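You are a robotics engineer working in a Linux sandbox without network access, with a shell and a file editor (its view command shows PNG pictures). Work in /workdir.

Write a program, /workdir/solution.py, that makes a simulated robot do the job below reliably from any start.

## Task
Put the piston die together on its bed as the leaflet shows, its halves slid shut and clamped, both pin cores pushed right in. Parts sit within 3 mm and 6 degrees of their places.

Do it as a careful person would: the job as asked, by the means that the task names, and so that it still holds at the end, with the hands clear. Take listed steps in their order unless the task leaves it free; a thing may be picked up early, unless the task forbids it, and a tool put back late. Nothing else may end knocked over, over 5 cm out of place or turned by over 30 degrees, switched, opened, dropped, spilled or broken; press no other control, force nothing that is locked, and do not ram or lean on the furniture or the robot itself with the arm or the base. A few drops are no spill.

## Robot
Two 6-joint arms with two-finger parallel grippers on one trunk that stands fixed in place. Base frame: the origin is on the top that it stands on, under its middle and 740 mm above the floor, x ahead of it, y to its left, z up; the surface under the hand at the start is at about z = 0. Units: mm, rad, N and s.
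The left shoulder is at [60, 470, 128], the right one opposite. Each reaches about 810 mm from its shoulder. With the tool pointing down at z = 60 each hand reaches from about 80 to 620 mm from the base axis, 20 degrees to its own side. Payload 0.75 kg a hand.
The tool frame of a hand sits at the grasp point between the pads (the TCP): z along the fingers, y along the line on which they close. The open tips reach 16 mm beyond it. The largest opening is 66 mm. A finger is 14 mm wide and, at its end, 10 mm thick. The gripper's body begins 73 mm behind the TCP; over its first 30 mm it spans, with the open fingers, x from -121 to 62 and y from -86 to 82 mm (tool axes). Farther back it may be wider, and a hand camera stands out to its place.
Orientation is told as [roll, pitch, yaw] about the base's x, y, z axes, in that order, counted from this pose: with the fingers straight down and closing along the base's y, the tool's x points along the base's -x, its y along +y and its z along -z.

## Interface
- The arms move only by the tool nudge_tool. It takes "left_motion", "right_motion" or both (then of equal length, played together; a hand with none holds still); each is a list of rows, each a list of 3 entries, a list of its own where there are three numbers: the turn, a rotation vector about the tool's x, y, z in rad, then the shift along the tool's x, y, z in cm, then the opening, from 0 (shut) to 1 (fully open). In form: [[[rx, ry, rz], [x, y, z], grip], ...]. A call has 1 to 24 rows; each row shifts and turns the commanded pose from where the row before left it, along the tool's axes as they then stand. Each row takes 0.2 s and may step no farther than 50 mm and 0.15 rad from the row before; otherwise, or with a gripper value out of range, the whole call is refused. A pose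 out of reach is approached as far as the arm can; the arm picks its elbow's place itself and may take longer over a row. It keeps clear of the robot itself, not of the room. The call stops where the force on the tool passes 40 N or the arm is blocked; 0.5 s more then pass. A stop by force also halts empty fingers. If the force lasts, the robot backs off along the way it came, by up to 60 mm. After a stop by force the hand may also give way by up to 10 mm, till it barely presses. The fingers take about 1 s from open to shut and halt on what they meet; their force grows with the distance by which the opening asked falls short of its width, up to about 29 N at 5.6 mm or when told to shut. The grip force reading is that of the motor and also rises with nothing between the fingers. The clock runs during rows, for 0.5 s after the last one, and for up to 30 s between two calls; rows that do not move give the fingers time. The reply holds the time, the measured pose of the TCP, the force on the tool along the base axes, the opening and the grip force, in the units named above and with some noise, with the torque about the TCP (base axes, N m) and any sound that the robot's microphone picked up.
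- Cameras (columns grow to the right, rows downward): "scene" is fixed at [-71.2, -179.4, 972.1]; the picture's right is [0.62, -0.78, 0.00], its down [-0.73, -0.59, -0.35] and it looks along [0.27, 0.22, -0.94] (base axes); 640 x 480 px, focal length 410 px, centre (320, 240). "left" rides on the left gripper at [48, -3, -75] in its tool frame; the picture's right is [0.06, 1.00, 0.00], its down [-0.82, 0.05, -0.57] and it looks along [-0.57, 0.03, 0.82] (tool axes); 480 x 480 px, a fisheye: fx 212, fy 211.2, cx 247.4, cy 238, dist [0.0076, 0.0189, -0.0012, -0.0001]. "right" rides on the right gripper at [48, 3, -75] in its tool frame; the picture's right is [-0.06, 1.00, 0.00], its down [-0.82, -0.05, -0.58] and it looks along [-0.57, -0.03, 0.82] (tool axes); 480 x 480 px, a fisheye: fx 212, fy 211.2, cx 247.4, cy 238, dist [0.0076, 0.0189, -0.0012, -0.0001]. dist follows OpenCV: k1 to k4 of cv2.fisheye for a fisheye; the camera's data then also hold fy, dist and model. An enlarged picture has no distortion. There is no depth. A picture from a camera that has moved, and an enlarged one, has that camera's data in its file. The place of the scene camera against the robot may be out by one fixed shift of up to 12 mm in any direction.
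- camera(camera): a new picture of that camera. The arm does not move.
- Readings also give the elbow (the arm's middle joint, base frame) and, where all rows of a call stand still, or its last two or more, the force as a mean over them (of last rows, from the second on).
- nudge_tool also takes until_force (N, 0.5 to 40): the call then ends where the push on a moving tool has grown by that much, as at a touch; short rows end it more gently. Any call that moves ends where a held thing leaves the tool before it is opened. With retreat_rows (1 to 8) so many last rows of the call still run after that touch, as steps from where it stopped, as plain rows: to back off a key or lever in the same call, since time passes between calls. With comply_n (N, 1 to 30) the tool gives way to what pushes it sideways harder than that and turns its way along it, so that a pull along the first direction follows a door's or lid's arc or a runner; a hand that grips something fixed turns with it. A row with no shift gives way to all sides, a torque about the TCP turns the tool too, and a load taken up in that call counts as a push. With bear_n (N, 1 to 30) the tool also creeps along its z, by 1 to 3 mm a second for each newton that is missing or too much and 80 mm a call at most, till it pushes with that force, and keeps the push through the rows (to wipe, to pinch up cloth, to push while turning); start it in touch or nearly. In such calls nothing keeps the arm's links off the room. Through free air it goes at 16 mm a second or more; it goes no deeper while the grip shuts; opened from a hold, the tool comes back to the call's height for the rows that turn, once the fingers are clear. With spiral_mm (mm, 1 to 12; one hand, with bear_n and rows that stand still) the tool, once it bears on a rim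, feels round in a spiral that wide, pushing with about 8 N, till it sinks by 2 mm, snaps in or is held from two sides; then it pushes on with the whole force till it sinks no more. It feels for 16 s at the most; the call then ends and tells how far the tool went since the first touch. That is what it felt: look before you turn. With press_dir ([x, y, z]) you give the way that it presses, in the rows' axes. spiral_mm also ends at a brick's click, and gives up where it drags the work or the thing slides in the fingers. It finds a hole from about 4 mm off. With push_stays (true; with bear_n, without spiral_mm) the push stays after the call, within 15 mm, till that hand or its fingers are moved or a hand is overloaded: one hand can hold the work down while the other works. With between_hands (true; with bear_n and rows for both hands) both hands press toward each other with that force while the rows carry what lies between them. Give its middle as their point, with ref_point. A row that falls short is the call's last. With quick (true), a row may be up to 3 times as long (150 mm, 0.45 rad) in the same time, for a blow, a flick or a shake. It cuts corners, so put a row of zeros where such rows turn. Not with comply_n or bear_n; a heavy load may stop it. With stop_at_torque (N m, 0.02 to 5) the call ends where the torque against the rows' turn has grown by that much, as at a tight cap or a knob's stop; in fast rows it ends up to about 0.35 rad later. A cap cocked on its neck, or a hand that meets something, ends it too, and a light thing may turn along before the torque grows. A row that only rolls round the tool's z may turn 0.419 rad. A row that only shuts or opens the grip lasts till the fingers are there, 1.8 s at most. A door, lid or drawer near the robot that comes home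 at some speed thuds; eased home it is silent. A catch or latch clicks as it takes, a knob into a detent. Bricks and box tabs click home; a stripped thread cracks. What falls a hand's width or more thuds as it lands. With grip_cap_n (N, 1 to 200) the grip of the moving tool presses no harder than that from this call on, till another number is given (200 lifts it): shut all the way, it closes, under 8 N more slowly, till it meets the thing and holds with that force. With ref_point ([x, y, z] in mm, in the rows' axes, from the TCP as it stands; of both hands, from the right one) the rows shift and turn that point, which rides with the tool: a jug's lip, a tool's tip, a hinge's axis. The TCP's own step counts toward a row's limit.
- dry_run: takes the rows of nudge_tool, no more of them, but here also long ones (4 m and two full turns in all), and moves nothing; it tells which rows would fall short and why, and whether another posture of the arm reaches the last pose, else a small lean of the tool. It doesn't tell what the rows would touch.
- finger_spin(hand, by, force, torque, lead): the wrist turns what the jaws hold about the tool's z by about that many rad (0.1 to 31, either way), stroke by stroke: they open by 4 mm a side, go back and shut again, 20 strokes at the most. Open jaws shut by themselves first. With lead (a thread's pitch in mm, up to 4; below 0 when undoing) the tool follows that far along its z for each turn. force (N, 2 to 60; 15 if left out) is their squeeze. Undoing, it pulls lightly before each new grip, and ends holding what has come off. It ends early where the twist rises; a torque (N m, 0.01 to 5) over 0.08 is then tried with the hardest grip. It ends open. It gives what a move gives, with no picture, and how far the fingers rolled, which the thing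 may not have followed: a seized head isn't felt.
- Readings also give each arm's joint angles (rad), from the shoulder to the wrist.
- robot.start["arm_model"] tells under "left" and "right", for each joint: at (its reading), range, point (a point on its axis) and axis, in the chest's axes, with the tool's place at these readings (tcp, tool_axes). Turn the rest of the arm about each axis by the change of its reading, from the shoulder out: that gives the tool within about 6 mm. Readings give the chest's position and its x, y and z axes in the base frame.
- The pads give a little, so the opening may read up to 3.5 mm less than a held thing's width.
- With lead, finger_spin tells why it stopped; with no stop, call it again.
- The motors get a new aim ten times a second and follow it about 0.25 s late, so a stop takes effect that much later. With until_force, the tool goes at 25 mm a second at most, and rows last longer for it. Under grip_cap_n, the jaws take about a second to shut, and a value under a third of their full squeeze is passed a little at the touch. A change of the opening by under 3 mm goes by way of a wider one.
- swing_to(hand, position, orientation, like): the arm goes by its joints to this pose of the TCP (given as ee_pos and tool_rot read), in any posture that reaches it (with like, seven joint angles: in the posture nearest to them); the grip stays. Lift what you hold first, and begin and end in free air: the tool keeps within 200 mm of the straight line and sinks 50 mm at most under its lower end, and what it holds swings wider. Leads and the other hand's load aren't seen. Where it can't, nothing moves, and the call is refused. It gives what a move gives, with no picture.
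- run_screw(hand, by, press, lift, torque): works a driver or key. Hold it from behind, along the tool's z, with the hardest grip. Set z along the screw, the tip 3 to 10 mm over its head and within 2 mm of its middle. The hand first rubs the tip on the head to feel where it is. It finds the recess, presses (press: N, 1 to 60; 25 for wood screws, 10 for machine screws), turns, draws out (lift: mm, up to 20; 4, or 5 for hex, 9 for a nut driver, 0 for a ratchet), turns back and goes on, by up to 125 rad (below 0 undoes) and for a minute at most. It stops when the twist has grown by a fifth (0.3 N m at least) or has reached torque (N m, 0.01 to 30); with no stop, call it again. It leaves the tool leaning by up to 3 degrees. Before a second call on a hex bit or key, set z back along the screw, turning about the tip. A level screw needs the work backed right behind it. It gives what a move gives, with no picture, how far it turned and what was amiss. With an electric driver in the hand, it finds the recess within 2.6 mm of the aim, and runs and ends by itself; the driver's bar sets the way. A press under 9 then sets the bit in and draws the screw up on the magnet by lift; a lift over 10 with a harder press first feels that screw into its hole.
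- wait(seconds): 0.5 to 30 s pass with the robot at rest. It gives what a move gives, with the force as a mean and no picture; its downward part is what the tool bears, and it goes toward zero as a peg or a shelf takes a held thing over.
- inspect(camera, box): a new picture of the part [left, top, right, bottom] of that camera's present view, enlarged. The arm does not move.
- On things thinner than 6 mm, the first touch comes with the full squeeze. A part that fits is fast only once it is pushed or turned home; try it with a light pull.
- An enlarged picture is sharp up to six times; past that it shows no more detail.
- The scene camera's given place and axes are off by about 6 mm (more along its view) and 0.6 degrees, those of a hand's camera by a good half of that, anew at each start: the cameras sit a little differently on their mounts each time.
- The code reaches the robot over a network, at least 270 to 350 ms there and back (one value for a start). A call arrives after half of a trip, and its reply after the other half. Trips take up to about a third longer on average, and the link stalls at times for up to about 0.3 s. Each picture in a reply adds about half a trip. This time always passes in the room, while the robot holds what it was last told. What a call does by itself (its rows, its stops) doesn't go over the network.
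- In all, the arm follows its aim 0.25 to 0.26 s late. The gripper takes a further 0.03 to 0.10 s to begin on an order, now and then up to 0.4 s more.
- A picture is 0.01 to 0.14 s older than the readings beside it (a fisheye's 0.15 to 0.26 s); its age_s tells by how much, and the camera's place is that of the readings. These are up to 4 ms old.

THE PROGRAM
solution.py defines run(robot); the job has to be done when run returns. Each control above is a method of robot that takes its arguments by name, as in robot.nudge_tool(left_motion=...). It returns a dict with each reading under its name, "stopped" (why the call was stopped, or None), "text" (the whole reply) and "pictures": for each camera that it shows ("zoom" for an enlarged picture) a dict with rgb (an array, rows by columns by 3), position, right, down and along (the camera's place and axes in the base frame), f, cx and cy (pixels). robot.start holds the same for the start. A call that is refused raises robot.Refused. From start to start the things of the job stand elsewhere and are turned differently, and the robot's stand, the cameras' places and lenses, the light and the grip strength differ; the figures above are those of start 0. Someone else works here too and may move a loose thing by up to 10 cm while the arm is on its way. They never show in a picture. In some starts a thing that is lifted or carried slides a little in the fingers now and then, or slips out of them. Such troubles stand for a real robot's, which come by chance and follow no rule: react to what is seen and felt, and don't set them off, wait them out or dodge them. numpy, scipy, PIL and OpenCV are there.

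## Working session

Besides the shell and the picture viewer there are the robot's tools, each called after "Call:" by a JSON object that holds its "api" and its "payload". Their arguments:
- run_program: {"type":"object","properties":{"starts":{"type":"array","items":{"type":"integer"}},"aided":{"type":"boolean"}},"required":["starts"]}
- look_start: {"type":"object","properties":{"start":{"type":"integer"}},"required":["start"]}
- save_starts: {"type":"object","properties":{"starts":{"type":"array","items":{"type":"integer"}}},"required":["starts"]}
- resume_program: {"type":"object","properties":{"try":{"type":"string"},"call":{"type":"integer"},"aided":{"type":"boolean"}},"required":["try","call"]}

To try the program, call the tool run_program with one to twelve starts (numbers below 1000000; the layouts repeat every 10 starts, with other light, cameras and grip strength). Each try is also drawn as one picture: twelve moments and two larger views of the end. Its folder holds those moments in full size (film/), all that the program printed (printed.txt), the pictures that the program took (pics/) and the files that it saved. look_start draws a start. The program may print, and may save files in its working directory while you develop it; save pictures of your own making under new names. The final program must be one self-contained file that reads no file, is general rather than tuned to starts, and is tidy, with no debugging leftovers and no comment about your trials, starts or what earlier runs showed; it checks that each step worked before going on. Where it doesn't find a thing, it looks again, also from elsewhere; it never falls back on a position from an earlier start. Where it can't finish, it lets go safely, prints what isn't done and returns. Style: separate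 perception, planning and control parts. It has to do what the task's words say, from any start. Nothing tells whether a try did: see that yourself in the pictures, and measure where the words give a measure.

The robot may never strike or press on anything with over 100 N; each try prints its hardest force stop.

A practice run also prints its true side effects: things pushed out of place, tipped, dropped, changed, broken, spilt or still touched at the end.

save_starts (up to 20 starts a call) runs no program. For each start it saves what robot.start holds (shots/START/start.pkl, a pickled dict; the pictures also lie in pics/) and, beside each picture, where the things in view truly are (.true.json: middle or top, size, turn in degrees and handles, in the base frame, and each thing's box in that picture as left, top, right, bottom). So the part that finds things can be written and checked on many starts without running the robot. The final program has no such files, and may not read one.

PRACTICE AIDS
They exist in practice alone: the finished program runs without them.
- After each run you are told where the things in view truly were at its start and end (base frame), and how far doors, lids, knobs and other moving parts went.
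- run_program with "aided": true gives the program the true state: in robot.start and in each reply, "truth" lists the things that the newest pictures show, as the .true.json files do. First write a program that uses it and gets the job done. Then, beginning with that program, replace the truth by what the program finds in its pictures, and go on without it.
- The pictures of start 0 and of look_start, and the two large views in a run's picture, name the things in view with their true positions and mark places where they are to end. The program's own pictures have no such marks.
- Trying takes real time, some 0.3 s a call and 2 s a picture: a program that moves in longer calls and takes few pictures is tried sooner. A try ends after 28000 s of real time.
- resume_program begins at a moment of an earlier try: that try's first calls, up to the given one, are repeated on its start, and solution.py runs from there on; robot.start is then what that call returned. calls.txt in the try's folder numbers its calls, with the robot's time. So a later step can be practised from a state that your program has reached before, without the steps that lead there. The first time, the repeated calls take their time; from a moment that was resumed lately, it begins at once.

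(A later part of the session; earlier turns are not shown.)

```bash
cd /workdir && cat src/45_plan.py && cat src/50_control.py
```

```text
# =============================================================================================
# Planning: grasps and routes
# =============================================================================================

ALL_ROUND = tuple(range(0, 360, 15))
ALONG_X, ALONG_Y = (90, 270), (0, 180)
LEANS = (0, 10, -10, 20, -20, 32, -32, 41, -41, 49, -49)

# For each part: where the fingertips close on it, at which turns about its z, its width there,
# and the leans of the hand about the line of closing.
GRIPS = {
    "side core": [((0, 11.8, 21.0), ALONG_Y, 10.9, LEANS[:7]), ((0, 10.0, 20.0), ALONG_X, 35.0, LEANS[7:])],
    "wedge core": [((0, 0, 15.0), ALONG_X, 38.2, LEANS)],
    "left half": [((-6, 30.5, 42.0), (0,), 11.5, LEANS[:5]), ((-1, 30.5, 42.0), (180,), 11.5, LEANS[:5])],
    "right half": [((-6, -30.5, 42.0), (0,), 11.5, LEANS[:5]), ((-1, -30.5, 42.0), (180,), 11.5, LEANS[:5])],
    "clamp": [((0, 0, 26.5), ALONG_X, 15.8, LEANS), ((0, 0, 24.0), ALONG_Y, 30.0, LEANS)],
    "pin core": [((0, 0, 12.0), ALONG_Y, 21.2, [90 + lean for lean in LEANS])],
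    "dowel": [((0, 0, 20.5), ALL_ROUND, 9.9, LEANS)],
    "ring insert": [((0, 0, 7.0), ALL_ROUND, 51.8, LEANS[:5])],
    "foam filter": [((0, 0, 13.5), ALL_ROUND, 24.0, LEANS)],
    "crown die": [((0, 0, 16.0), ALL_ROUND, 37.7, LEANS[:7])],
    "pouring cup": [((0, 0, 35.0), ALL_ROUND, 41.5, LEANS)],
    "feeder sleeve": [((0, 0, 23.0), ALL_ROUND, 26.1, LEANS)],
}

# How far apart the fingertips stand to press on the rim of a hollow part.
RIMS = {"ring insert": 46, "crown die": 31, "pouring cup": 38, "feeder sleeve": 20}

# The squeeze for parts that may not bear the full one (N).
GENTLY = {"foam filter": 20}

HULLS = [Mesh(finger_faces(-6.0, FINGERTIPS[2])), KNUCKLE]
# The fingers' rail, the bracket and the camera on either side of it, and the wrist.
BODY_HULLS = [Mesh(prism(rectangle(*sides), back, front, BLACK)) for *sides, back, front in (
    (-38, 32, -86, 86, -103, -71), (-121, -38, -28, 28, -142, -93), (32, 63, -15, 15, -96, -68),
    (-50, 50, -50, 50, -260, -103))]


def robot_points():
    """Points on the trunk's pole and on the arms' bases, in the base frame."""
    pole = [at_height(circle(radius, -0.17 * max(z - 40, 0)), z)
            for z in range(0, 420, 8) for radius in [52 if z < 40 else 36 if z < 100 else 22]]
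    bases = [at_height(circle(radius, 60, y, 72), z) for y in (-470, 470)
             for z in range(0, 200, 8) for radius in ((105, 95, 85, 75) if z < 24 else (62,))]
    return np.concatenate(pole + bases)


ROBOT_POINTS = robot_points()


class Obstacles:
    """Points on all that the gripper must keep clear of."""

    def __init__(self, bench, base, *but):
        self.low = np.vstack([np.zeros(3)] + [thing.pose(thing.kind.points) for thing in bench.known(*but)])
        self.card = bench.leaflet(KINDS["leaflet"].points) if bench.leaflet else np.zeros((0, 3))
        self.robot, self.nearby, self.bed = base(ROBOT_POINTS), {}, bench.bed.pose

    def _near(self, tool):
        """The things' points round the fingers, and a thinner cloud of those under the gripper's body."""
        key = tuple(np.round(tool.t[:2] / 20))
        if key not in self.nearby:
            away = np.linalg.norm(self.low[:, :2] - 20 * np.array(key), axis=1)
            self.nearby[key] = np.r_[self.low[away < 65], self.low[(away >= 65) & (away < 240)][::7]]
        return self.nearby[key]

    @staticmethod
    def _distance(points, tool, opening, least):
        local = tool.inverse(points)
        beside = np.c_[local[:, 0], np.abs(local[:, 1]) - opening / 2, local[:, 2]]
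        for hulls, cloud in ((HULLS, beside), (BODY_HULLS, local)):
            for hull in hulls:
                near = cloud[((cloud > hull.low - abs(least)) & (cloud < hull.high + abs(least))).all(1)]
                if len(near):
                    least = min(least, (near @ hull.normals.T - hull.offsets).max(1).min())
        return least

    def room(self, tool, opening):
        """How far the gripper is from the things and the table, and, less a margin, from the rest."""
        lowest = min(tool(hull.points + [0, side * opening / 2, 0])[:, 2].min()
                     for hull in HULLS[:1] + BODY_HULLS for side in (-1, 1))
        return min(self._distance(self._near(tool), tool, opening, 10), 3 * lowest, self.headroom(tool, opening))

    def headroom(self, tool, opening):
        """Room from the tall things; the robot has the last word on how near it may come to itself."""
        card, robot = (self._distance(points[np.abs(points[:, :2] - tool.t[:2]).max(1) < 260], tool, opening, 30)
                       for points in (self.card, self.robot))
        return (min(card, max(robot, robot / 10)) - 4) / 2

    def height_near(self, *places):
        """The height of the tallest thing near the line through the places."""
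        tops = [HALF_HEIGHT]
        for start, end in zip(places, places[1:]):
            along = np.clip((self.low[:, :2] - start[:2]) @ unit(end[:2] - start[:2]),
                            0, np.linalg.norm(end[:2] - start[:2]))
            off = self.low[:, :2] - start[:2] - along[:, None] * unit(end[:2] - start[:2])
            tops.append(self.low[np.linalg.norm(off, axis=1) < 100, 2].max(initial=0))
        return max(tops)

    def free_spots(self, radius):
        """Spots on the bed and on the table to put a thing down on, the roomiest and nearest first."""
        points, ranked, chosen = np.r_[self.low, self.card, self.robot][::3], [], []
        for spot in [self.bed([-13, y, BED_TOP]) for y in (-62, 62)] + [
                np.array([x, y, 0.0]) for x in range(60, 400, 25) for y in range(-400, 401, 25)]:
            room = np.linalg.norm((points[points[:, 2] > spot[2] + 2] - spot)[:, :2], axis=1).min()
            if room > radius + 8:
                ranked.append((min(room, 80) + 3 * spot[2] - np.linalg.norm(spot - self.bed.t) / 8, spot))
        for _, spot in sorted(ranked, key=lambda one: -one[0]):
            if all(np.linalg.norm(spot - other) > 45 for other in chosen):
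                chosen.append(spot)
        return chosen


def line(start, end, step=35.0):
    """Poses along a straight move, one for each row."""
    change = end.minus(start)
    count = math.ceil(max(np.linalg.norm(change[:3]) / step, np.linalg.norm(change[3:]) / 0.12,
                          1e-6))
    return [start.toward(end, k / count) for k in range(1, count + 1)]


def posture_for(calibration, pose):
    """The joint angles for a pose with the elbow up and the forearm unrolled."""
    linkage = calibration.linkage
    reach = (pose.t - 200 * pose.R[:, 2] - linkage.points[1])[:2]
    home = (linkage.points[4] - linkage.points[1])[:2]
    waist = linkage.home[0] + linkage.axes[0, 2] * math.radians(wrap(math.degrees(
        math.atan2(reach[1], reach[0]) - math.atan2(home[1], home[0]))))
    guess = np.array([waist, 0.0, 1.6, 0.0, 1.5, 0.0])
    tool, jacobian = linkage.forward(guess)
    twist = tool.R.T @ pose.R
    guess[5] = math.radians(Pose(R=twist).yaw) * np.sign(jacobian[3:, 5] @ tool.R[:, 2])
    angles = calibration.angles_for(pose, guess)
    angles[5] = wrap(angles[5], 2 * math.pi)
    return angles


def strain(calibration, pose):
    """How near a pose takes the arm to the ends of its joints: 0 if far, infinite if beyond."""
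    angles = posture_for(calibration, pose)
    margins = np.min([angles - calibration.linkage.range[:, 0], calibration.linkage.range[:, 1] - angles], 0)
    margins[2] = min(margins[2], 0.6 * angles[2] - 0.1)
    missed = np.linalg.norm(calibration.tool(angles).t - pose.t) > 1
    return math.inf if missed or margins.min() < 0.08 else 12 * np.maximum(0.35 - margins, 0).sum()


def sweep(calibration, start, end):
    """Poses along the straight line from start to end, turning each joint the way that it can."""
    first, last = posture_for(calibration, start), posture_for(calibration, end)
    change = end.minus(start)
    count = 1 + math.ceil(max(np.linalg.norm(change[:3]) / 38, np.linalg.norm(change[3:]) / 0.125,
                              abs(last[5] - first[5]) / 0.14))
    shares = np.r_[(np.arange(count) + 0.5) / count, 1]
    turns = [calibration.tool(first + share * (last - first)).R for share in shares[:-1]] + [end.R]
    return [Pose(start.t + share * change[:3], R) for share, R in zip(shares, turns)]


def routes(calibration, obstacles, start, end, hanging):
    """Ways from start to end: up, over the things and round the tall obstacles, and down.
    Those with room to spare come first."""
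    middle = np.array([220.0, np.clip((start.t[1] + end.t[1]) / 2, -220, 220), 0.0])
    out = np.array([220.0, np.clip(start.t[1], -260, 260), 0.0])
    back = np.array([220.0, np.clip(end.t[1], -260, 260), 0.0])
    cramped = []
    for stops in ([], [Pose(middle, start.R)], [Pose(middle, end.R)], [Pose(out, start.R), Pose(back, end.R)],
                  [Pose(middle, start.R), Pose(middle, end.R)]):
        corners = [start] + stops + [end]
        height = obstacles.height_near(*(corner.t for corner in corners)) + hanging + 25
        corners = [corner.shifted(UP * max(0.0, height - corner.t[2])) for corner in corners]
        over = [pose for here, there in zip(corners, corners[1:]) for pose in sweep(calibration, here, there)]
        room = min(obstacles.headroom(pose, FULL_GAP) for pose in over)
        poses = line(start, corners[0], 25) + over + line(corners[-1], end, 20)
        if room > min(8, *(obstacles.headroom(corners[k], FULL_GAP) - 1 for k in (0, -1))):
            yield poses
        else:
            cramped.append((room, poses))
    yield from (poses for _, poses in sorted(cramped, key=lambda one: -one[0]))


def vantages(calibration, obstacles, point, height, side):
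    """Poses of the tool from which its camera looks down on a point of the table."""
    for share in (0.0, 0.4):
        x, y = point[:2] + share * ([220, 150 * side] - point[:2])
        poses = [Pose([x, y, height], about_z(side * yaw) @ POINTING_DOWN) for yaw in (-20, -80, 40, -140)]
        yield from [pose for pose in poses
                    if strain(calibration, pose) < 3 and obstacles.headroom(pose, FULL_GAP) > 4][:2]


class Grasp:
    """A way to move a part: the pose that it is taken to have, the tool's pose on it, the openings in
    which the fingers come and go, and the turn about its z that the part is to end with."""

    def __init__(self, source, pose, width):
        self.source, self.pose, self.width, self.release = source, pose, width, min(width + 7, FULL_GAP)
        self.cost = self.opening = self.spin = None


def readings_of(kind, pose):
    """The poses that a thing may be taken to have. A round one that lies is rolled so that its y
    is level, and may be taken by either end if they are alike."""
    if kind.repeats or not 45 < pose.tilt < 135:
        return [pose]
    across = unit(np.cross(UP, pose.R[:, 2]))
    pose = Pose(pose.t, np.c_[np.cross(across, pose.R[:, 2]), across, pose.R[:, 2]])
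    return [pose] + [pose @ Pose(2 * kind.mesh.centre, ON_ITS_HEAD)] * (kind.name in REVERSIBLE)


def leaning(tool):
    return 180 - tool.tilt


class GraspPlanner:
    """Finds ways for one hand to take a thing through some places at its seat. A way costs more
    for each lean, strained joint and narrow gap, and more than EASY if the gripper would touch."""

    STEEPEST, EASY = 52, 30

    def __init__(self, calibration, obstacles, thing, places):
        self.calibration, self.obstacles, self.thing, self.places = calibration, obstacles, thing, places
        self.costs = {}

    def _cost(self, tool, opening, rises=(0, 10, 25)):
        if leaning(tool) > self.STEEPEST:
            return math.inf
        key = (*np.round(tool.t, 1), *np.round(tool.R, 2).flat, opening)
        if key not in self.costs:
            cost = leaning(tool) / 8 + max(strain(self.calibration, tool.shifted(UP * rise)) for rise in (0, 65))
            if math.isfinite(cost):
                room = min(self.obstacles.room(tool.shifted(UP * rise), opening) for rise in rises)
                cost += 16 / (min(room, 10) + 1) if room > 0.3 else self.EASY - 8 * room
            self.costs[key] = cost
        return self.costs[key]

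    def _holds(self, pose, any_lean=False):
        """The grasps from above on the thing at this pose, with the fingertips kept off its floor."""
        kind, grasps = self.thing.kind, []
        floor = pose(kind.mesh.points)[:, 2].min()
        for source, (point, spins, width, leans) in itertools.product(readings_of(kind, pose), GRIPS[kind.name]):
            for spin, lean in itertools.product(spins, range(0, 360, 10) if any_lean and kind.rests[1:] else leans):
                R = about_z(spin) @ POINTING_DOWN @ about_y(lean)
                tool = source @ Pose(point - R @ PAD, R)
                if leaning(tool) < self.STEEPEST and abs(tool.R[2, 1]) < (0.6 if kind.repeats else 0.2):
                    lack = np.clip(floor + 1.8 - tool(HULLS[0].points)[:, 2].min(), 0, 4)
                    grasps.append(Grasp(source, source.inverse @ tool.shifted(UP * lack), width))
        return grasps

    def _rated(self, grasp, limit, seated=True):
        """The grasp, with its cost at the seat and then that of taking hold."""
        tool, repeats, grasp.cost = grasp.source @ grasp.pose, self.thing.kind.repeats, 0.0
        if seated:
            grasp.cost, grasp.spin = min(
                (max(self._cost(place @ placed(yaw=spin) @ grasp.pose, grasp.release) for place in self.places), spin)
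                for spin in (range(0, 360, 360 // repeats) if repeats else ALL_ROUND))
        if grasp.cost < limit:
            cost, grasp.opening = min((self._cost(tool, opening, (0, 8, 20, 40)) + extra, opening) for opening, extra
                                      in ((min(grasp.width + 14, FULL_GAP), 0), (grasp.release, 2)))
            grasp.cost += cost + 10 * sum(np.linalg.norm(tool.minus(tried) / np.repeat([40, 0.4], 3)) < 1
                                          for tried in self.thing.tried)
        return grasp

    def grasps(self, pose, limit):
        """Yields the grasps from a pose to the seat, the best first; those that lean more are rated
        only if need be."""
        ranks, rated = {}, []
        for grasp in self._holds(pose):
            ranks.setdefault(round(leaning(grasp.source @ grasp.pose) / 10), []).append(grasp)
        for rank in sorted(ranks):
            rated = sorted(rated + [self._rated(grasp, limit) for grasp in ranks[rank]], key=lambda one: one.cost)
            while rated and rated[0].cost < min(12 + 3 * rank, limit):
                yield rated.pop(0)
        yield from (grasp for grasp in rated if grasp.cost < limit)

    def detours(self, planners, limit):
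        """Yields (grasp, pose) to lay the thing down where one of the planners can take it on to its seat.
        Beyond the easy ways, a pose from which none can will do too, the more upright the better."""
        thing, kind, fallbacks = self.thing, self.thing.kind, []
        grasps = [self._rated(grasp, limit, False) for grasp in self._holds(thing.pose, True)]
        grasps = sorted((grasp for grasp in grasps if grasp.cost < limit), key=lambda one: one.cost)
        spots = [spot for spot in self.obstacles.free_spots(kind.mesh.radius)
                 if np.linalg.norm(spot - thing.centre) > 45]
        for spot, rest, yaw in itertools.product(spots[:10], kind.rests, range(0, 360, 30)):
            pose = kind.resting(about_z(yaw) @ rest, spot)
            usable = [grasp for grasp in grasps if leaning(pose @ grasp.pose) < self.STEEPEST][:5]
            grasp = next((grasp for grasp in usable if self._cost(pose @ grasp.pose, grasp.release) < 16), None)
            if grasp and any(any(planner.grasps(pose, self.EASY - 4)) for planner in planners):
                yield grasp, pose
            elif grasp and limit > self.EASY:
                fallbacks.append((grasp, pose))
        yield from sorted(fallbacks, key=lambda way: way[0].cost + way[1].tilt / 5)
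# =============================================================================================
# Control: moving a soft arm with sticky joints to where it should be
# =============================================================================================

class Friction:
    """How far each joint trails its command: the middle and the half-width of its dead band.
    The shoulder sags and sticks the more the farther the arm is stretched out."""

    STRETCHED = np.array([[0, -0.024, 0, 0, 0, 0], [0, 0.011, 0, 0, 0, 0]])
    LOADED = np.array([0.1, 1.0, 1.0, 0.3, 0.5, 0.2])

    def __init__(self):
        self.middle = np.array([0.0, -15.0, -7.0, 0.0, 0.0, 0.0]) / 1000
        self.width = np.array([2.3, 11.5, 8.5, 2.5, 4.0, 4.0]) / 1000
        self.covariance = np.array([np.diag([0.008 * loaded, 0.25 * width]) ** 2
                                    for loaded, width in zip(self.LOADED, self.width)])

    def lead(self, way, reach):
        middle, width = self.STRETCHED * (reach / 400 - 1)
        return self.middle + middle + way * (self.width + width)

    def learn(self, miss, way, driven, travel):
        self.covariance[:, 0, 0] += self.LOADED ** 2 * (0.001 ** 2 + (0.004 * travel) ** 2)
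        self.covariance[:, 1, 1] += (0.02 * self.width) ** 2
        slopes = np.c_[np.ones(6), way]
        spread = np.einsum("jab,jb->ja", self.covariance, slopes)
        gain = spread / ((spread * slopes).sum(1) + 0.002 ** 2)[:, None] * driven[:, None]
        self.middle = self.middle + gain[:, 0] * miss
        self.width = np.clip(self.width + gain[:, 1] * miss, 0.0005, 0.04)
        self.covariance -= gain[:, :, None] * spread[:, None, :]

    def doubt(self):
        """Allows for a change of the load."""
        self.covariance[:, 0, 0] += (0.01 * self.LOADED) ** 2


def row(step, opening):
    return [turn_vector(step.R).tolist(), (step.t / 10).tolist(), float(np.clip(opening / FULL_GAP, 0, 1))]


class Arm:
    """One arm and its gripper. All poses are true poses of the tool, as far as they are known."""

    SETTLING_ROWS = 3

    def __init__(self, robot, hand):
        self.robot, self.hand = robot, hand
        self.calibration = Calibration(robot.start, hand)
        self.linkage = self.calibration.linkage
        self.friction = Friction()
        self._note(robot.start)
        self.aim = self.commanded = self.angles
        self.way, self.queued = np.zeros(6), []
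        self.take_over(robot.start)
        self.opening = FULL_GAP
        self.held = self.hold = self.gripped = None
        self.slid = False

    @property
    def pose(self):
        return self.calibration.tool(self.angles)

    def _note(self, reply):
        angles = np.array(reply[self.hand + "_joint angles"], float)[self.linkage.moving]
        self.angles = self.linkage.inverse(read_tool(reply, self.hand), angles)
        self.gap = reply[self.hand + "_finger_gap"]
        self.stopped, self.force = reply["stopped"], np.array(reply[self.hand + "_contact_force"])

    def take_over(self, reply):
        """Makes the pose that was read the commanded one, from which all rows count."""
        self._note(self.robot.swing_to(
            hand=self.hand, position=list(reply[self.hand + "_ee_pos"]),
            orientation=list(reply[self.hand + "_tool_rot"]), like=list(reply[self.hand + "_joint angles"])))

    def _rows(self, steps):
        rows, last = [], self.linkage.forward(self.commanded)[0]
        for aim, opening in steps:
            pose = self.linkage.forward(aim)[0]
            change = pose.minus(last)
            count = int(max(np.linalg.norm(change[:3]) / 49, np.linalg.norm(change[3:]) / 0.147)) + 1
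            for left in range(count, 0, -1):
                following = last.toward(pose, 1 / left)
                step, last = last.inverse @ following, following
                rows.append(row(step, opening))
        return rows

    def _send(self, aims, **options):
        """Plays what is queued and then the joint aims; tells whether the arm got through."""
        steps, self.queued = self.queued + [(aim, self.opening) for aim in aims], []
        rows = self._rows(steps)
        for first in range(0, len(rows), 24):
            reply = self.robot.nudge_tool(**{self.hand + "_motion": rows[first:first + 24]}, **options)
            self._note(reply)
            if self.stopped or "out of reach" in reply["text"] or "would meet" in reply["text"]:
                self.aim = self.commanded = self.angles
                self.friction.doubt()
                return False
        self.aim = self.commanded = steps[-1][0]
        return True

    def _lead(self, angles):
        wrist = self.linkage.forward(angles)[0]([0, 0, -200])
        return self.friction.lead(self.way, np.linalg.norm((wrist - self.linkage.points[0])[:2]))

    def _spare_reversals(self, step, angles, tip, way):
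        """A joint step that puts the tip as well beside its way, but rather leans the tool a little
        or misses the depth than turn the shoulder or the elbow back through its dead band."""
        tool, jacobian = self.linkage.forward(angles)
        along = np.outer(way, way)
        weights = np.block([[(np.eye(3) - along) / 0.2 + along / 1.0, np.zeros((3, 3))],
                            [np.zeros((3, 3)), np.eye(3) / math.radians(0.4)]])
        effect, options = weights @ lever(tool.R @ tip) @ jacobian, []
        for moving in ([0, 1, 2, 3, 4, 5], [0, 2, 3, 4, 5], [0, 1, 3, 4, 5], [0, 3, 4, 5]):
            option = np.zeros(6)
            option[moving] = np.linalg.lstsq(effect[:, moving], effect @ step, rcond=None)[0]
            turned_back = (option * self.way < 0)[1:3].sum()
            options.append((((effect @ (option - step)) ** 2).sum() + 8 * turned_back, option))
        return min(options, key=lambda one: one[0])[1]

    def follow(self, poses, opening=None, touching=False, fine=None):
        """Leads each joint through its dead band so that the tool passes through the poses.
        For a fine move, `fine` gives the tool's point that matters and the way it is going."""
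        self.opening = self.opening if opening is None else opening
        before = self.angles
        self.calibration.travel(np.linalg.norm(poses[-1].minus(self.pose) * [1, 1, 1, 100, 100, 100]))
        aims, aim, reached, driven = [], self.aim, self.angles, np.zeros(6, bool)
        for pose in poses:
            step = self.calibration.angles_for(pose, reached) - reached
            if fine:
                step = self._spare_reversals(step, reached, *fine)
            moves = np.abs(step) > 0.0007
            self.way = np.where(moves, np.sign(step), self.way)
            reached, driven = reached + moves * step, driven | moves
            aim = np.where(moves, reached + self._lead(reached), aim)
            aims.append(aim)
        through = self._send(aims + [aim] * self.SETTLING_ROWS)
        if through and not touching:
            self.friction.learn(reached - self.angles, self.way, driven,
                                np.linalg.norm(self.angles - before))
        return through

    def can_follow(self, poses):
        """Asks the robot whether the arm gets through the poses without meeting itself."""
        rows, last, angles = [], self.linkage.forward(self.commanded)[0], self.angles
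        for number, pose in enumerate(poses):
            angles = self.calibration.angles_for(pose, angles)
            if (len(poses) - 1 - number) % math.ceil(len(poses) / 24) == 0:
                following = self.linkage.forward(angles)[0]
                step, last = last.inverse @ following, following
                rows.append(row(step, self.opening))
        try:
            return "fall short" not in self.robot.dry_run(**{self.hand + "_motion": rows})["text"]
        except self.robot.Refused:
            return False

    def relax(self, share=1.0):
        """Begins the next move by taking the strain out of the joints, where they stand."""
        self.way = np.zeros(6)
        self.aim = self.aim + share * (self.angles + self._lead(self.angles) - self.aim)
        self.queued.append((self.aim, self.opening))
        self.friction.doubt()

    def open(self, opening):
        """Begins the next move by opening the fingers."""
        self.opening = opening
        self.queued += [(self.aim, opening)] * 2

    def shut(self, force):
        self.opening = 0.0
        self._send([self.aim] * 2, grip_cap_n=force)
```

```bash
cd /workdir && cat src/60_skills.py; cat dev/log.py dev/trace.py; cat tmp/fd.py
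```

```text
# =============================================================================================
# Control: picking parts up and fitting them
# =============================================================================================

class Trouble(Exception):
    """A step went wrong in a way that calls for a new start of it."""


class Seat:
    """Where a part belongs. It goes in along `way`, and meets its mouth `entry` mm before the end.
    The fingers take it to `short` mm before the end, and may leave it if it sticks within `enough`;
    a half is then slid from `slide` mm away."""

    def __init__(self, label, name, frame, pose, entry, enough, play=0.8, way=(0, 0, -1), short=0.0,
                 slide=(0, 0, 0)):
        self.label, self.name, self.frame, self.local = label, name, frame, pose
        self.entry, self.enough, self.play, self.short = entry, enough, play, short
        self.local_way, self.local_slide = np.array(way, float), np.array(slide, float)
        self.level, self.unguided = way[2] == 0, name == "clamp"
        self.mouths = [entry] + [15.0] * (entry > 30)
        mesh = KINDS[name].mesh
        self.tip = np.r_[mesh.centre[:2] * (KINDS[name].repeats == 1), mesh.low[2]]

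    def spun(self, degrees):
        """The same seat, for the part turned about its z."""
        seat = copy.copy(self)
        seat.local = self.local @ placed(yaw=degrees)
        return seat

    @property
    def pose(self):
        return self.frame() @ self.local

    @property
    def way(self):
        return self.frame().R @ self.local_way

    @property
    def slide(self):
        return self.frame().R @ self.local_slide

    @property
    def way_out(self):
        return unit(self.slide) if self.slide.any() else -self.way

    def before(self, distance):
        """The part's pose so far before the end of its way in."""
        return self.pose.shifted(self.slide - distance * self.way)

    def miss(self, pose):
        """How far a part at this pose stands out, how far it lies beside its way, and by how many
        degrees it is turned."""
        kind, relative, away = KINDS[self.name], self.pose.inverse @ pose, self.pose.t - pose.t
        spun = wrap(relative.yaw, 360 / kind.repeats) if kind.repeats else 0.0
        return away @ self.way, np.linalg.norm(np.cross(away, self.way)), math.hypot(relative.tilt, spun)

    def holds(self, pose):
        """Whether a part at this pose is at least on its way in."""
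        proud, beside, turned_by = self.miss(pose)
        return beside < 3 and abs(proud) < self.entry + 2 and turned_by < 12


class Hand:
    """An arm with its camera, and what they can do together."""

    def __init__(self, robot, bench, side):
        self.bench, self.arm = bench, Arm(robot, side)
        self.eye, self.calibration = Eye(robot, bench, self.arm), self.arm.calibration
        self.sign, self.parked = 1 if side == "left" else -1, False
        self.grasp, self.taken_at, self.leaving = None, None, []

    def obstacles(self, *but):
        return Obstacles(self.bench, self.calibration.base, *but)

    def routes(self, start, end):
        arm = self.arm
        load = arm.hold(arm.held.kind.mesh.points) if arm.held else np.zeros((1, 3))
        hanging = max(FINGERTIPS[2], -(load @ start.R[2]).min())
        return routes(self.calibration, self.obstacles(), start, end, hanging)

    def route(self, start, end):
        return next(self.routes(start, end))

    def follow(self, poses, **options):
        """Moves through the poses; tells whether nothing stopped the arm."""
        arm, self.parked = self.arm, False
        through = arm.follow(poses, **options)
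        if arm.held and ("left the tool" in (arm.stopped or "") or arm.gap < self.grasp.width / 2):
            thing, arm.held = arm.held, None
            thing.lose(arm.pose(arm.hold(thing.kind.mesh.centre)), fallen=True)
            raise Trouble(f"the {thing.name} slipped out of the fingers")
        return through

    def go(self, pose, step, **options):
        return self.follow(line(self.arm.pose, pose, step), **options)

    def travel(self, pose, opening=None):
        """Goes to a pose clear of everything; by another way, if the arm can't take the first."""
        arm, leaving, self.leaving = self.arm, self.leaving, []
        poses = leaving + self.route(leaving[-1] if leaving else arm.pose, pose)
        for _ in range(3):
            if self.follow(poses + [pose], opening=opening):
                return
            poses = next(filter(arm.can_follow, self.routes(arm.pose, pose)), None)
            if poses is None:
                break
        raise Trouble("the arm was stopped on its way")

    def over(self, x, y, z, yaw):
        """A pose of the tool pointing down, given for the left hand and mirrored for the right."""
        return self.calibration.base @ Pose([x, self.sign * y, z], about_z(self.sign * yaw) @ POINTING_DOWN)

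    def park(self):
        if not self.parked:
            self.travel(self.over(260, 400, 220, 0), FULL_GAP)
        self.parked = True

    def rise(self):
        """Lifts the fingers straight up from among the things."""
        pose, self.leaving = self.arm.pose, []
        self.arm.relax()
        self.follow([pose.shifted(UP * rise) for rise in (3, 8, 15, 23, 32)])

    def note(self, *words):
        pass

    # Picking up

    def approach(self, thing, grasp):
        """Brings the open fingers round a thing, looking at it again on the way."""
        def above(rise):
            return (thing.pose @ grasp.pose).shifted(UP * rise)

        def sighted(focus=None):
            thing.sighted = False
            if not self.eye.look(focus) and focus is not None:
                self.eye.look()
            return thing.sighted and not thing.doubted

        tips = above(0)(FINGERTIPS)[2]
        top = thing.pose(thing.kind.mesh.points)[:, 2].max() - tips
        high = max(top + 32, 62 - tips)
        self.travel(above(high), grasp.opening)
        there = sighted() or not thing.doubted and self.go(above(high), 8) and sighted()
        there = there and self.go(above(top + 5), 8, fine=(PAD, UP)) and sighted(above(0)(PAD))
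        if not (there and self.close_in(above(0))):
            thing.doubted = True
            raise Trouble(f"something keeps the fingers from the {thing.name}" if there else
                          f"the {thing.name} isn't where it was")

    def close_in(self, goal):
        """Lowers the open fingers to a pose, and anew if they come to rest off it."""
        miss = -UP
        for step in (4, 3, 3, 3):
            if miss[2] > 0:
                self.go(goal.shifted(UP * 7), 4)
            if not self.go(goal, step, fine=(PAD, UP)):
                return False
            miss = goal(PAD) - self.arm.pose(PAD)
            self.note("at grasp", goal.inverse(self.arm.pose(PAD)) - PAD)
            if np.linalg.norm(miss[:2]) < 1.6 and abs(miss[2]) < 1.5:
                break
        return np.abs(miss).max() < 3

    def pick(self, thing, grasp):
        arm, self.grasp = self.arm, grasp
        self.approach(thing, grasp)
        arm.shut(GENTLY.get(thing.name, 200))
        if not grasp.width - 4.5 < arm.gap < grasp.width + 2.5:
            thing.doubted = True
            self.let_go()
            raise Trouble(f"the fingers missed the {thing.name}")
        thing.lift()
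        self.taken_at, arm.held, arm.gripped = arm.pose, thing, arm.pose.inverse @ thing.former
        arm.gripped = arm.hold = arm.gripped.shifted([0, -arm.gripped(grasp.pose(PAD))[1], 0])
        self.eye.see_gripped(self.look_at_hand())
        arm.relax()
        self.leaving = [arm.pose.shifted(thing.way_out * out) for out in (2, 5, 10, 16, 24, 34)]

    def let_go(self, pushing=False):
        """Opens the fingers and lifts them clear; if so told, they keep half of their push till then."""
        self.arm.relax(0.5 if pushing else 1.0)
        self.arm.open(self.grasp.release)
        self.arm.held = None
        self.rise()

    # Putting in

    def look_at_hand(self):
        arm = self.arm
        foot = arm.hold([0, 0, arm.held.kind.mesh.low[2]])
        return self.eye.look(arm.pose((foot + FINGERTIPS) / 2)) or self.eye.last

    def watch(self):
        """The held part's pose on the bench, from a new picture."""
        self.eye.see_held(self.look_at_hand())
        return self.arm.pose @ self.arm.hold

    def offset(self, seat):
        """How far the held part's tip still has to go, and how far it lies beside its way."""
        miss = seat.before(0)(seat.tip) - self.arm.pose(self.arm.hold(seat.tip))
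        return miss @ seat.way, seat.way * (miss @ seat.way) - miss

    def advance(self, seat, distance, aside=(0, 0, 0), step=3.0, touching=False):
        """Moves the held part to so far before the end of its way. An aim beyond the end is drawn toward
        the shoulder, since the arm stretches out as it presses down."""
        hold, goal = self.arm.hold, seat.before(distance).shifted(aside)
        stretch = 0.2 * seat.way[2] * min(distance, 0) * unit((goal.t - self.arm.linkage.points[0]) * [1, 1, 0])
        return self.go(goal.shifted(-stretch) @ hold.inverse, step, touching=touching,
                       fine=(hold(seat.tip), seat.way))

    def centre(self, seat):
        """Lowers a part that nothing guides along x in small steps, till it is right over its place."""
        for distance in (7.0, 5.5, 4.0, 3.0, 2.0):
            self.advance(seat, distance)
            self.note("centre", *self.offset(seat))
            if abs(self.offset(seat)[1][0]) < 0.8 and distance < 6:
                break

    def line_up(self, seat, aside):
        """Brings the held part to just before the seat's mouth."""
        for gap in (6.5, 4.5, 3.0, 2.0, 1.5, 1.0):
            if not self.advance(seat, seat.entry + gap, aside, 5):
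                raise Trouble(f"the {seat.name} met something on its way")
            turned_by = seat.miss(self.watch())[2]
            left, beside = self.offset(seat)
            self.note("line", left - seat.entry, beside - aside, turned_by)
            if left < seat.entry + 9 and np.linalg.norm(beside - aside) < seat.play and turned_by < 1.8:
                break

    def feed(self, seat, aside):
        """Feeds the part in, by strides short enough to press only lightly on what stops it.
        Tells whether it has got far enough."""
        left, stalls, end = self.offset(seat)[0], 0, seat.short - 4
        while stalls < 3:
            mouth = max((mouth for mouth in seat.mouths if mouth < left + 2), default=None)
            aim = max(end if mouth is None else min(mouth, left) - 4, left - 10) - 2 * stalls
            if seat.unguided and 8 < left < seat.entry - 2.5 and not stalls:
                self.centre(seat)
                aim = end
            through = self.advance(seat, aim, aside, touching=True)
            before, (left, beside) = left, self.offset(seat)
            self.note("feed", left, beside, self.arm.force)
            if left < seat.short + 1.2 and (seat.short or aim <= end + 1):
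                break
            stalls = stalls + 1 if before - left < 1.2 else 0
            astray = left > seat.entry - 2 and np.linalg.norm(beside - aside) > seat.play + 0.8
            if not through or astray or stalls and -self.arm.force @ seat.way > 10 + 5 * seat.level:
                break
        if left > seat.short + 1.2:
            self.watch()
            self.note("fed", *self.offset(seat))
        return self.offset(seat)[0] < seat.enough

    def slide_home(self, seat):
        self.arm.relax()
        for beyond in (3, 6, 10):
            self.go(seat.pose.shifted(-beyond * seat.way_out) @ self.arm.hold.inverse, 4, touching=True)
            gap = (self.watch().t - seat.pose.t) @ seat.way_out
            self.note("slid", gap, self.arm.force)
            if gap < 0.9:
                return
        raise Trouble(f"the {seat.name} doesn't slide shut")

    def insert(self, seat):
        """Carries the held part to a seat, puts it in and lets go of it."""
        hover = seat.before(seat.entry + 18).shifted(UP * 14 * (1 + seat.way[2]))
        self.travel(hover @ self.arm.hold.inverse)
        self.eye.look()
        self.watch()
        across = unit(np.cross(seat.way, seat.frame().R[:, 0]))
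        for tries, angle in enumerate((None, None, None, 90, 270, 0, 180)):
            aside = np.zeros(3) if angle is None else 1.2 * turn(seat.way * math.radians(angle)) @ across
            self.line_up(seat, aside)
            if self.feed(seat, aside):
                if seat.slide.any():
                    self.slide_home(seat)
                return self.let_go(seat.level)
            self.advance(seat, seat.entry + 12, step=4, touching=True)
            if tries and self.arm.slid and not self.arm.held.socketed:
                break
            self.watch()
        raise Trouble(f"the {seat.name} doesn't go in")

    def press(self, seat, proud):
        """Pushes a part that stands so far out of its seat home with the fingertips."""
        arm, way, corner = self.arm, seat.way, FINGERTIPS
        R = pointed(arm.pose.R, -UP, 1 - 10 / max(leaning(arm.pose), 10))
        if seat.level:
            R = pointed(R, unit(0.5 * way - UP))
            corner = np.array([1 + 8 * np.sign(way @ R[:, 0]), 0, 17])
        top = seat.pose(np.r_[seat.tip[:2], KINDS[seat.name].mesh.high[2]])

        def at(back, rise=0.0):
            return Pose(top - back * way + rise * UP - R @ corner, R)

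        ready, above = at(proud + 6), at(proud + 6, 18)
        arm.open(RIMS.get(seat.name, 5))
        self.follow(line(arm.pose, above, 12) + line(above, ready, 6), fine=(corner, way))
        self.eye.look(top)
        for beyond in (2, 5) if seat.level else (3, 7):
            self.go(at(-beyond), 3, touching=True, fine=(corner, way))
            self.note("pressed", (top - arm.pose(corner)), arm.force)
            if (top - arm.pose(corner)) @ way < 1.0:
                break
        self.follow([at(0), at(4), at(6, 4), at(6, 12)], touching=True)
        self.follow([at(6, 22)], opening=max(arm.opening, 30))

    def set_down(self):
        """Lowers the held part onto the spot that it was taken from, and lets go of it."""
        thing, points = self.arm.held, self.arm.held.kind.mesh.points
        sagged = thing.former(points)[:, 2].min() - (self.taken_at @ self.arm.hold)(points)[:, 2].min()
        down = self.taken_at.shifted(UP * max(sagged, 0))
        self.travel(down.shifted(thing.way_out * 30))
        self.go(down, 4, touching=True, fine=(PAD, UP))
        self.let_go()

    def put_back(self):
        """Gets rid of what the hand holds, where it was taken from."""
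        thing = self.arm.held
        try:
            if thing.socketed:
                self.insert(Seat("its socket", thing.name, Pose, thing.former, 10 + 5 * (thing.name != "dowel"), 6))
            else:
                self.set_down()
            thing.put(thing.former, FOUND, thing.drift)
        except Trouble:
            if self.arm.held:
                self.go(self.arm.pose.shifted(-12 * UP), 4, touching=True)
                thing.lose(self.arm.pose.t, fallen=True)
                self.let_go()


import pickle as _pickle
class Log:
    def __init__(s,robot): s.robot=robot; s.items=[('start',{},robot.start)]; s.start=robot.start; s.Refused=robot.Refused; s.tag=''; s.wall={}
    def __getattr__(s,name):
        def f(**k):
            import time; t=time.time(); r=getattr(s.robot,name)(**k); s.wall[name]=round(s.wall.get(name,0)+time.time()-t,1); r['tag']=s.tag; s.items.append((name,k,r))
            x=r.get('text','')
            if name!='dry_run' and (r.get('stopped') or 'out of reach' in x or 'would meet' in x or r.get('sound')): print(f'  [{len(s.items)-1}] !!',r.get('stopped'),r.get('sound'),' | '.join(l for l in x.split('\n') if ':' not in l[:24] or 'reach' in l or 'meet' in l)[:300])
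            return r
        return f
    def now(s): return [r['t'] for _,_,r in s.items if 't' in r][-1]
    def save(s):
        pics={}; items=[]
        for i,(n,k,r) in enumerate(s.items):
            r=dict(r)
            if r.get('pictures'):
                pics[i]={c:cv2.imencode('.png',p['rgb'])[1] for c,p in r['pictures'].items()}; r['pictures']={c:{**p,'rgb':None} for c,p in r['pictures'].items()}
            items.append((n,k,r))
        _pickle.dump(items,open('log.pkl','wb')); keys=list(pics)
        for j in range(0,len(keys),60): _pickle.dump({i:pics[i] for i in keys[j:j+60]},open(f'logpics{j//60}.pkl','wb'))
np.set_printoptions(precision=2,suppress=True,linewidth=170)


# ---- development tail: trace, checkpoints, overlays
import os as _os, time as _time, traceback as _tb
np.set_printoptions(precision=2,suppress=True,linewidth=170)
RESUME=None; STOP=99; OVERLAYS=False; SKIP=(); GO_ON=False; DROPS=()
if _os.path.exists('/workdir/dev/opts.py'): exec(open('/workdir/dev/opts.py').read())
_G=globals(); _L=None
def _calls(): return _L.base+len(_L.items)-1
def _note(self,*w): print(f'  [{_calls()}]',*[f'{x:.2f}' if isinstance(x,float) else np.array(x) if isinstance(x,tuple) else x for x in w],flush=True)
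Hand.note=_note
def _overlay(ps,im):
    hit=((ps.trust>0.1)&(np.abs(ps.misses())<1.5)).any(1) if len(ps) else []
    for u,h in zip(ps.pixels(),hit):
        x,y=np.rint(u).astype(int); im[max(y,0):y+1+(not h),max(x,0):x+1]=(0,255,0) if h else (255,0,255)
_S={}
def _m(p): return (p.t,p.R)
def _dump(eye,view):
    a=eye.arm; tool=view.camera.pose@eye.calibration.camera_in_tool.inverse
    _S[_calls()]=dict(i=len(_L.items)-1,hand=a.hand,cam=_m(view.camera.pose),tool=_m(tool),gap=a.gap,things=[(eye.bench.things.index(t),t.name,_m(t.pose),t.fitted) for t in eye.bench.known()],held=a.held and (a.held.name,_m(tool@a.hold)))
    if not OVERLAYS: return
    im=(255*(view.picture.rgb/255.)**.7).astype(np.uint8); a=eye.arm; cam=Placement(view.camera.pose); tool=cam.pose@eye.calibration.camera_in_tool.inverse
    b=[Body(t.kind.mesh,Placement(t.pose)) for t in eye.bench.known()]+gripper_bodies(Placement(tool),Pose(),a.gap,True)
    if a.held: b.append(Body(a.held.kind.mesh,Placement(tool@a.hold)))
    if eye.bench.known(): _overlay(fit([(view.picture,cam,b)],(3,),5)[0],im)
    cv2.putText(im,str(_calls()),(4,16),0,.5,(255,255,0),1); cv2.imwrite(f'ov_{_calls():04d}.png',im[...,::-1])
_look=Eye.look; _see=Eye.see_held
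def _look2(self,focus=None):
    v=_look(self,focus)
    if v is None: print(f'  [{_calls()}] look failed')
    _dump(self,self.last)
    return v
def _see2(self,view,*a):
    old=self.arm.hold; anchor=self.arm.gripped; _see(self,view,*a); ok=self.arm.hold is not old; d=(self.arm.hold@Pose(old.inverse(PAD))).minus(Pose(PAD,old.R))
    if not ok or np.linalg.norm(d[:3])>.5 or np.linalg.norm(d[3:])>.02: print(f'  [{_calls()}] held',ok,'slip' if anchor is not self.arm.gripped else '',d[:3],np.degrees(d[3:]),self.arm.gap)
    _dump(self,view); return ok
Eye.look=_look2; Eye.see_held=_see2
_judge=judge
def judge(*a,**k):
    r=_judge(*a,**k)
    if len(a)>4: print('    judge',np.array(r))
    return r
import sys as _sys, random as _random
_rng=_random.SystemRandom(); _out=_sys.stdout; _drops={}; _sum=[]
_travel=Hand.travel
def _travel2(self,pose,opening=None):
    arm=self.arm
    if arm.held and self.leaving and _drops.get(_L.tag):
        _drops[_L.tag]-=1; poses=self.leaving+self.route(self.leaving[-1],pose); self.leaving=[]; k=_rng.randint(5,max(5,len(poses)-5))
        arm.follow(poses[:k]); print(f'  [{_calls()}] DROP',arm.held.name,arm.pose(arm.hold(arm.held.kind.mesh.centre))); arm.follow(poses[k:k+2],opening=FULL_GAP if self.grasp.width>40 else self.grasp.width+20); arm.shut(200); self.follow([arm.pose])
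    return _travel(self,pose,opening)
Hand.travel=_travel2
_complete=Job.complete
def _complete2(self,seat):
    n=self.seats.index(seat); t=_L.now()
    if n in SKIP: return True
    print(f'== {n} {seat.label} at call {_calls()} t={t:.0f} wall={_time.time()-_w0:.0f} cpu={_time.process_time():.0f}',flush=True); _L.tag=seat.label; d=n in DROPS; _drops[seat.label]=int(d)
    ok=_complete(self,seat)
    if d or not ok or _L.now()-t>110: _sum.append(f"{n}{'d'*d}:{'ok' if ok else 'FAIL'}{_L.now()-t:.0f}")
    if not ok and GO_ON and n not in(3,4,13):
        for t in [t for t in self.named(seat.name) if not t.fitted and t.fallen][:1]:
            t.fitted=True; t.name='stray'
            if t.pose is None: self.bench.things.remove(t)
        return True
    return ok
Job.complete=_complete2
_settle=Job.settle
def _settle2(self,seat):
    print(f'== 16 last {seat.label} at call {_calls()} t={_L.now():.0f}',flush=True); return _settle(self,seat)
Job.settle=_settle2
_run=run
def run(robot):
    global _L,_w0
    _L=robot=Log(robot); robot.base=0; _w0=_time.time(); _sys.stdout=open('trace.txt','w'); print('drops',DROPS)
    try: _run(robot)
    except Exception: _tb.print_exc(file=_sys.stdout); _sum.append(_tb.format_exc()[-300:])
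    finally:
        print('end',_L.now(),_time.time()-_w0,_L.wall,flush=True); _sys.stdout=_out; print(*_sum); robot.save(); _pickle.dump(_S,open('states.pkl','wb'))
_h=hook; _n=[0]; _done=set()
def hook(s,h,what,th=None):
    if what=='carry' and s.held[h]:
        t=s.held[h][0]
        if id(t) not in _done and t[1].t[2]>70:
            _done.add(id(t)); s.held[h]=None; s.gap[h]=0.; R=about_z(s.rng.uniform(0,360))@(TOPPLED.get(t[0],[np.eye(3)])[0]); xy=np.array([330,190*np.sign(t[1].t[1])])+s.rng.uniform(-20,20,2)
            t[1]=Pose(np.r_[xy,-(KINDS[t[0]].mesh.points@R[2]).min()],R); print('FAKE dropped',t[0],t[1].t,t[1].yaw)
    else: _h(s,h,what,th)
F.hook=hook
```

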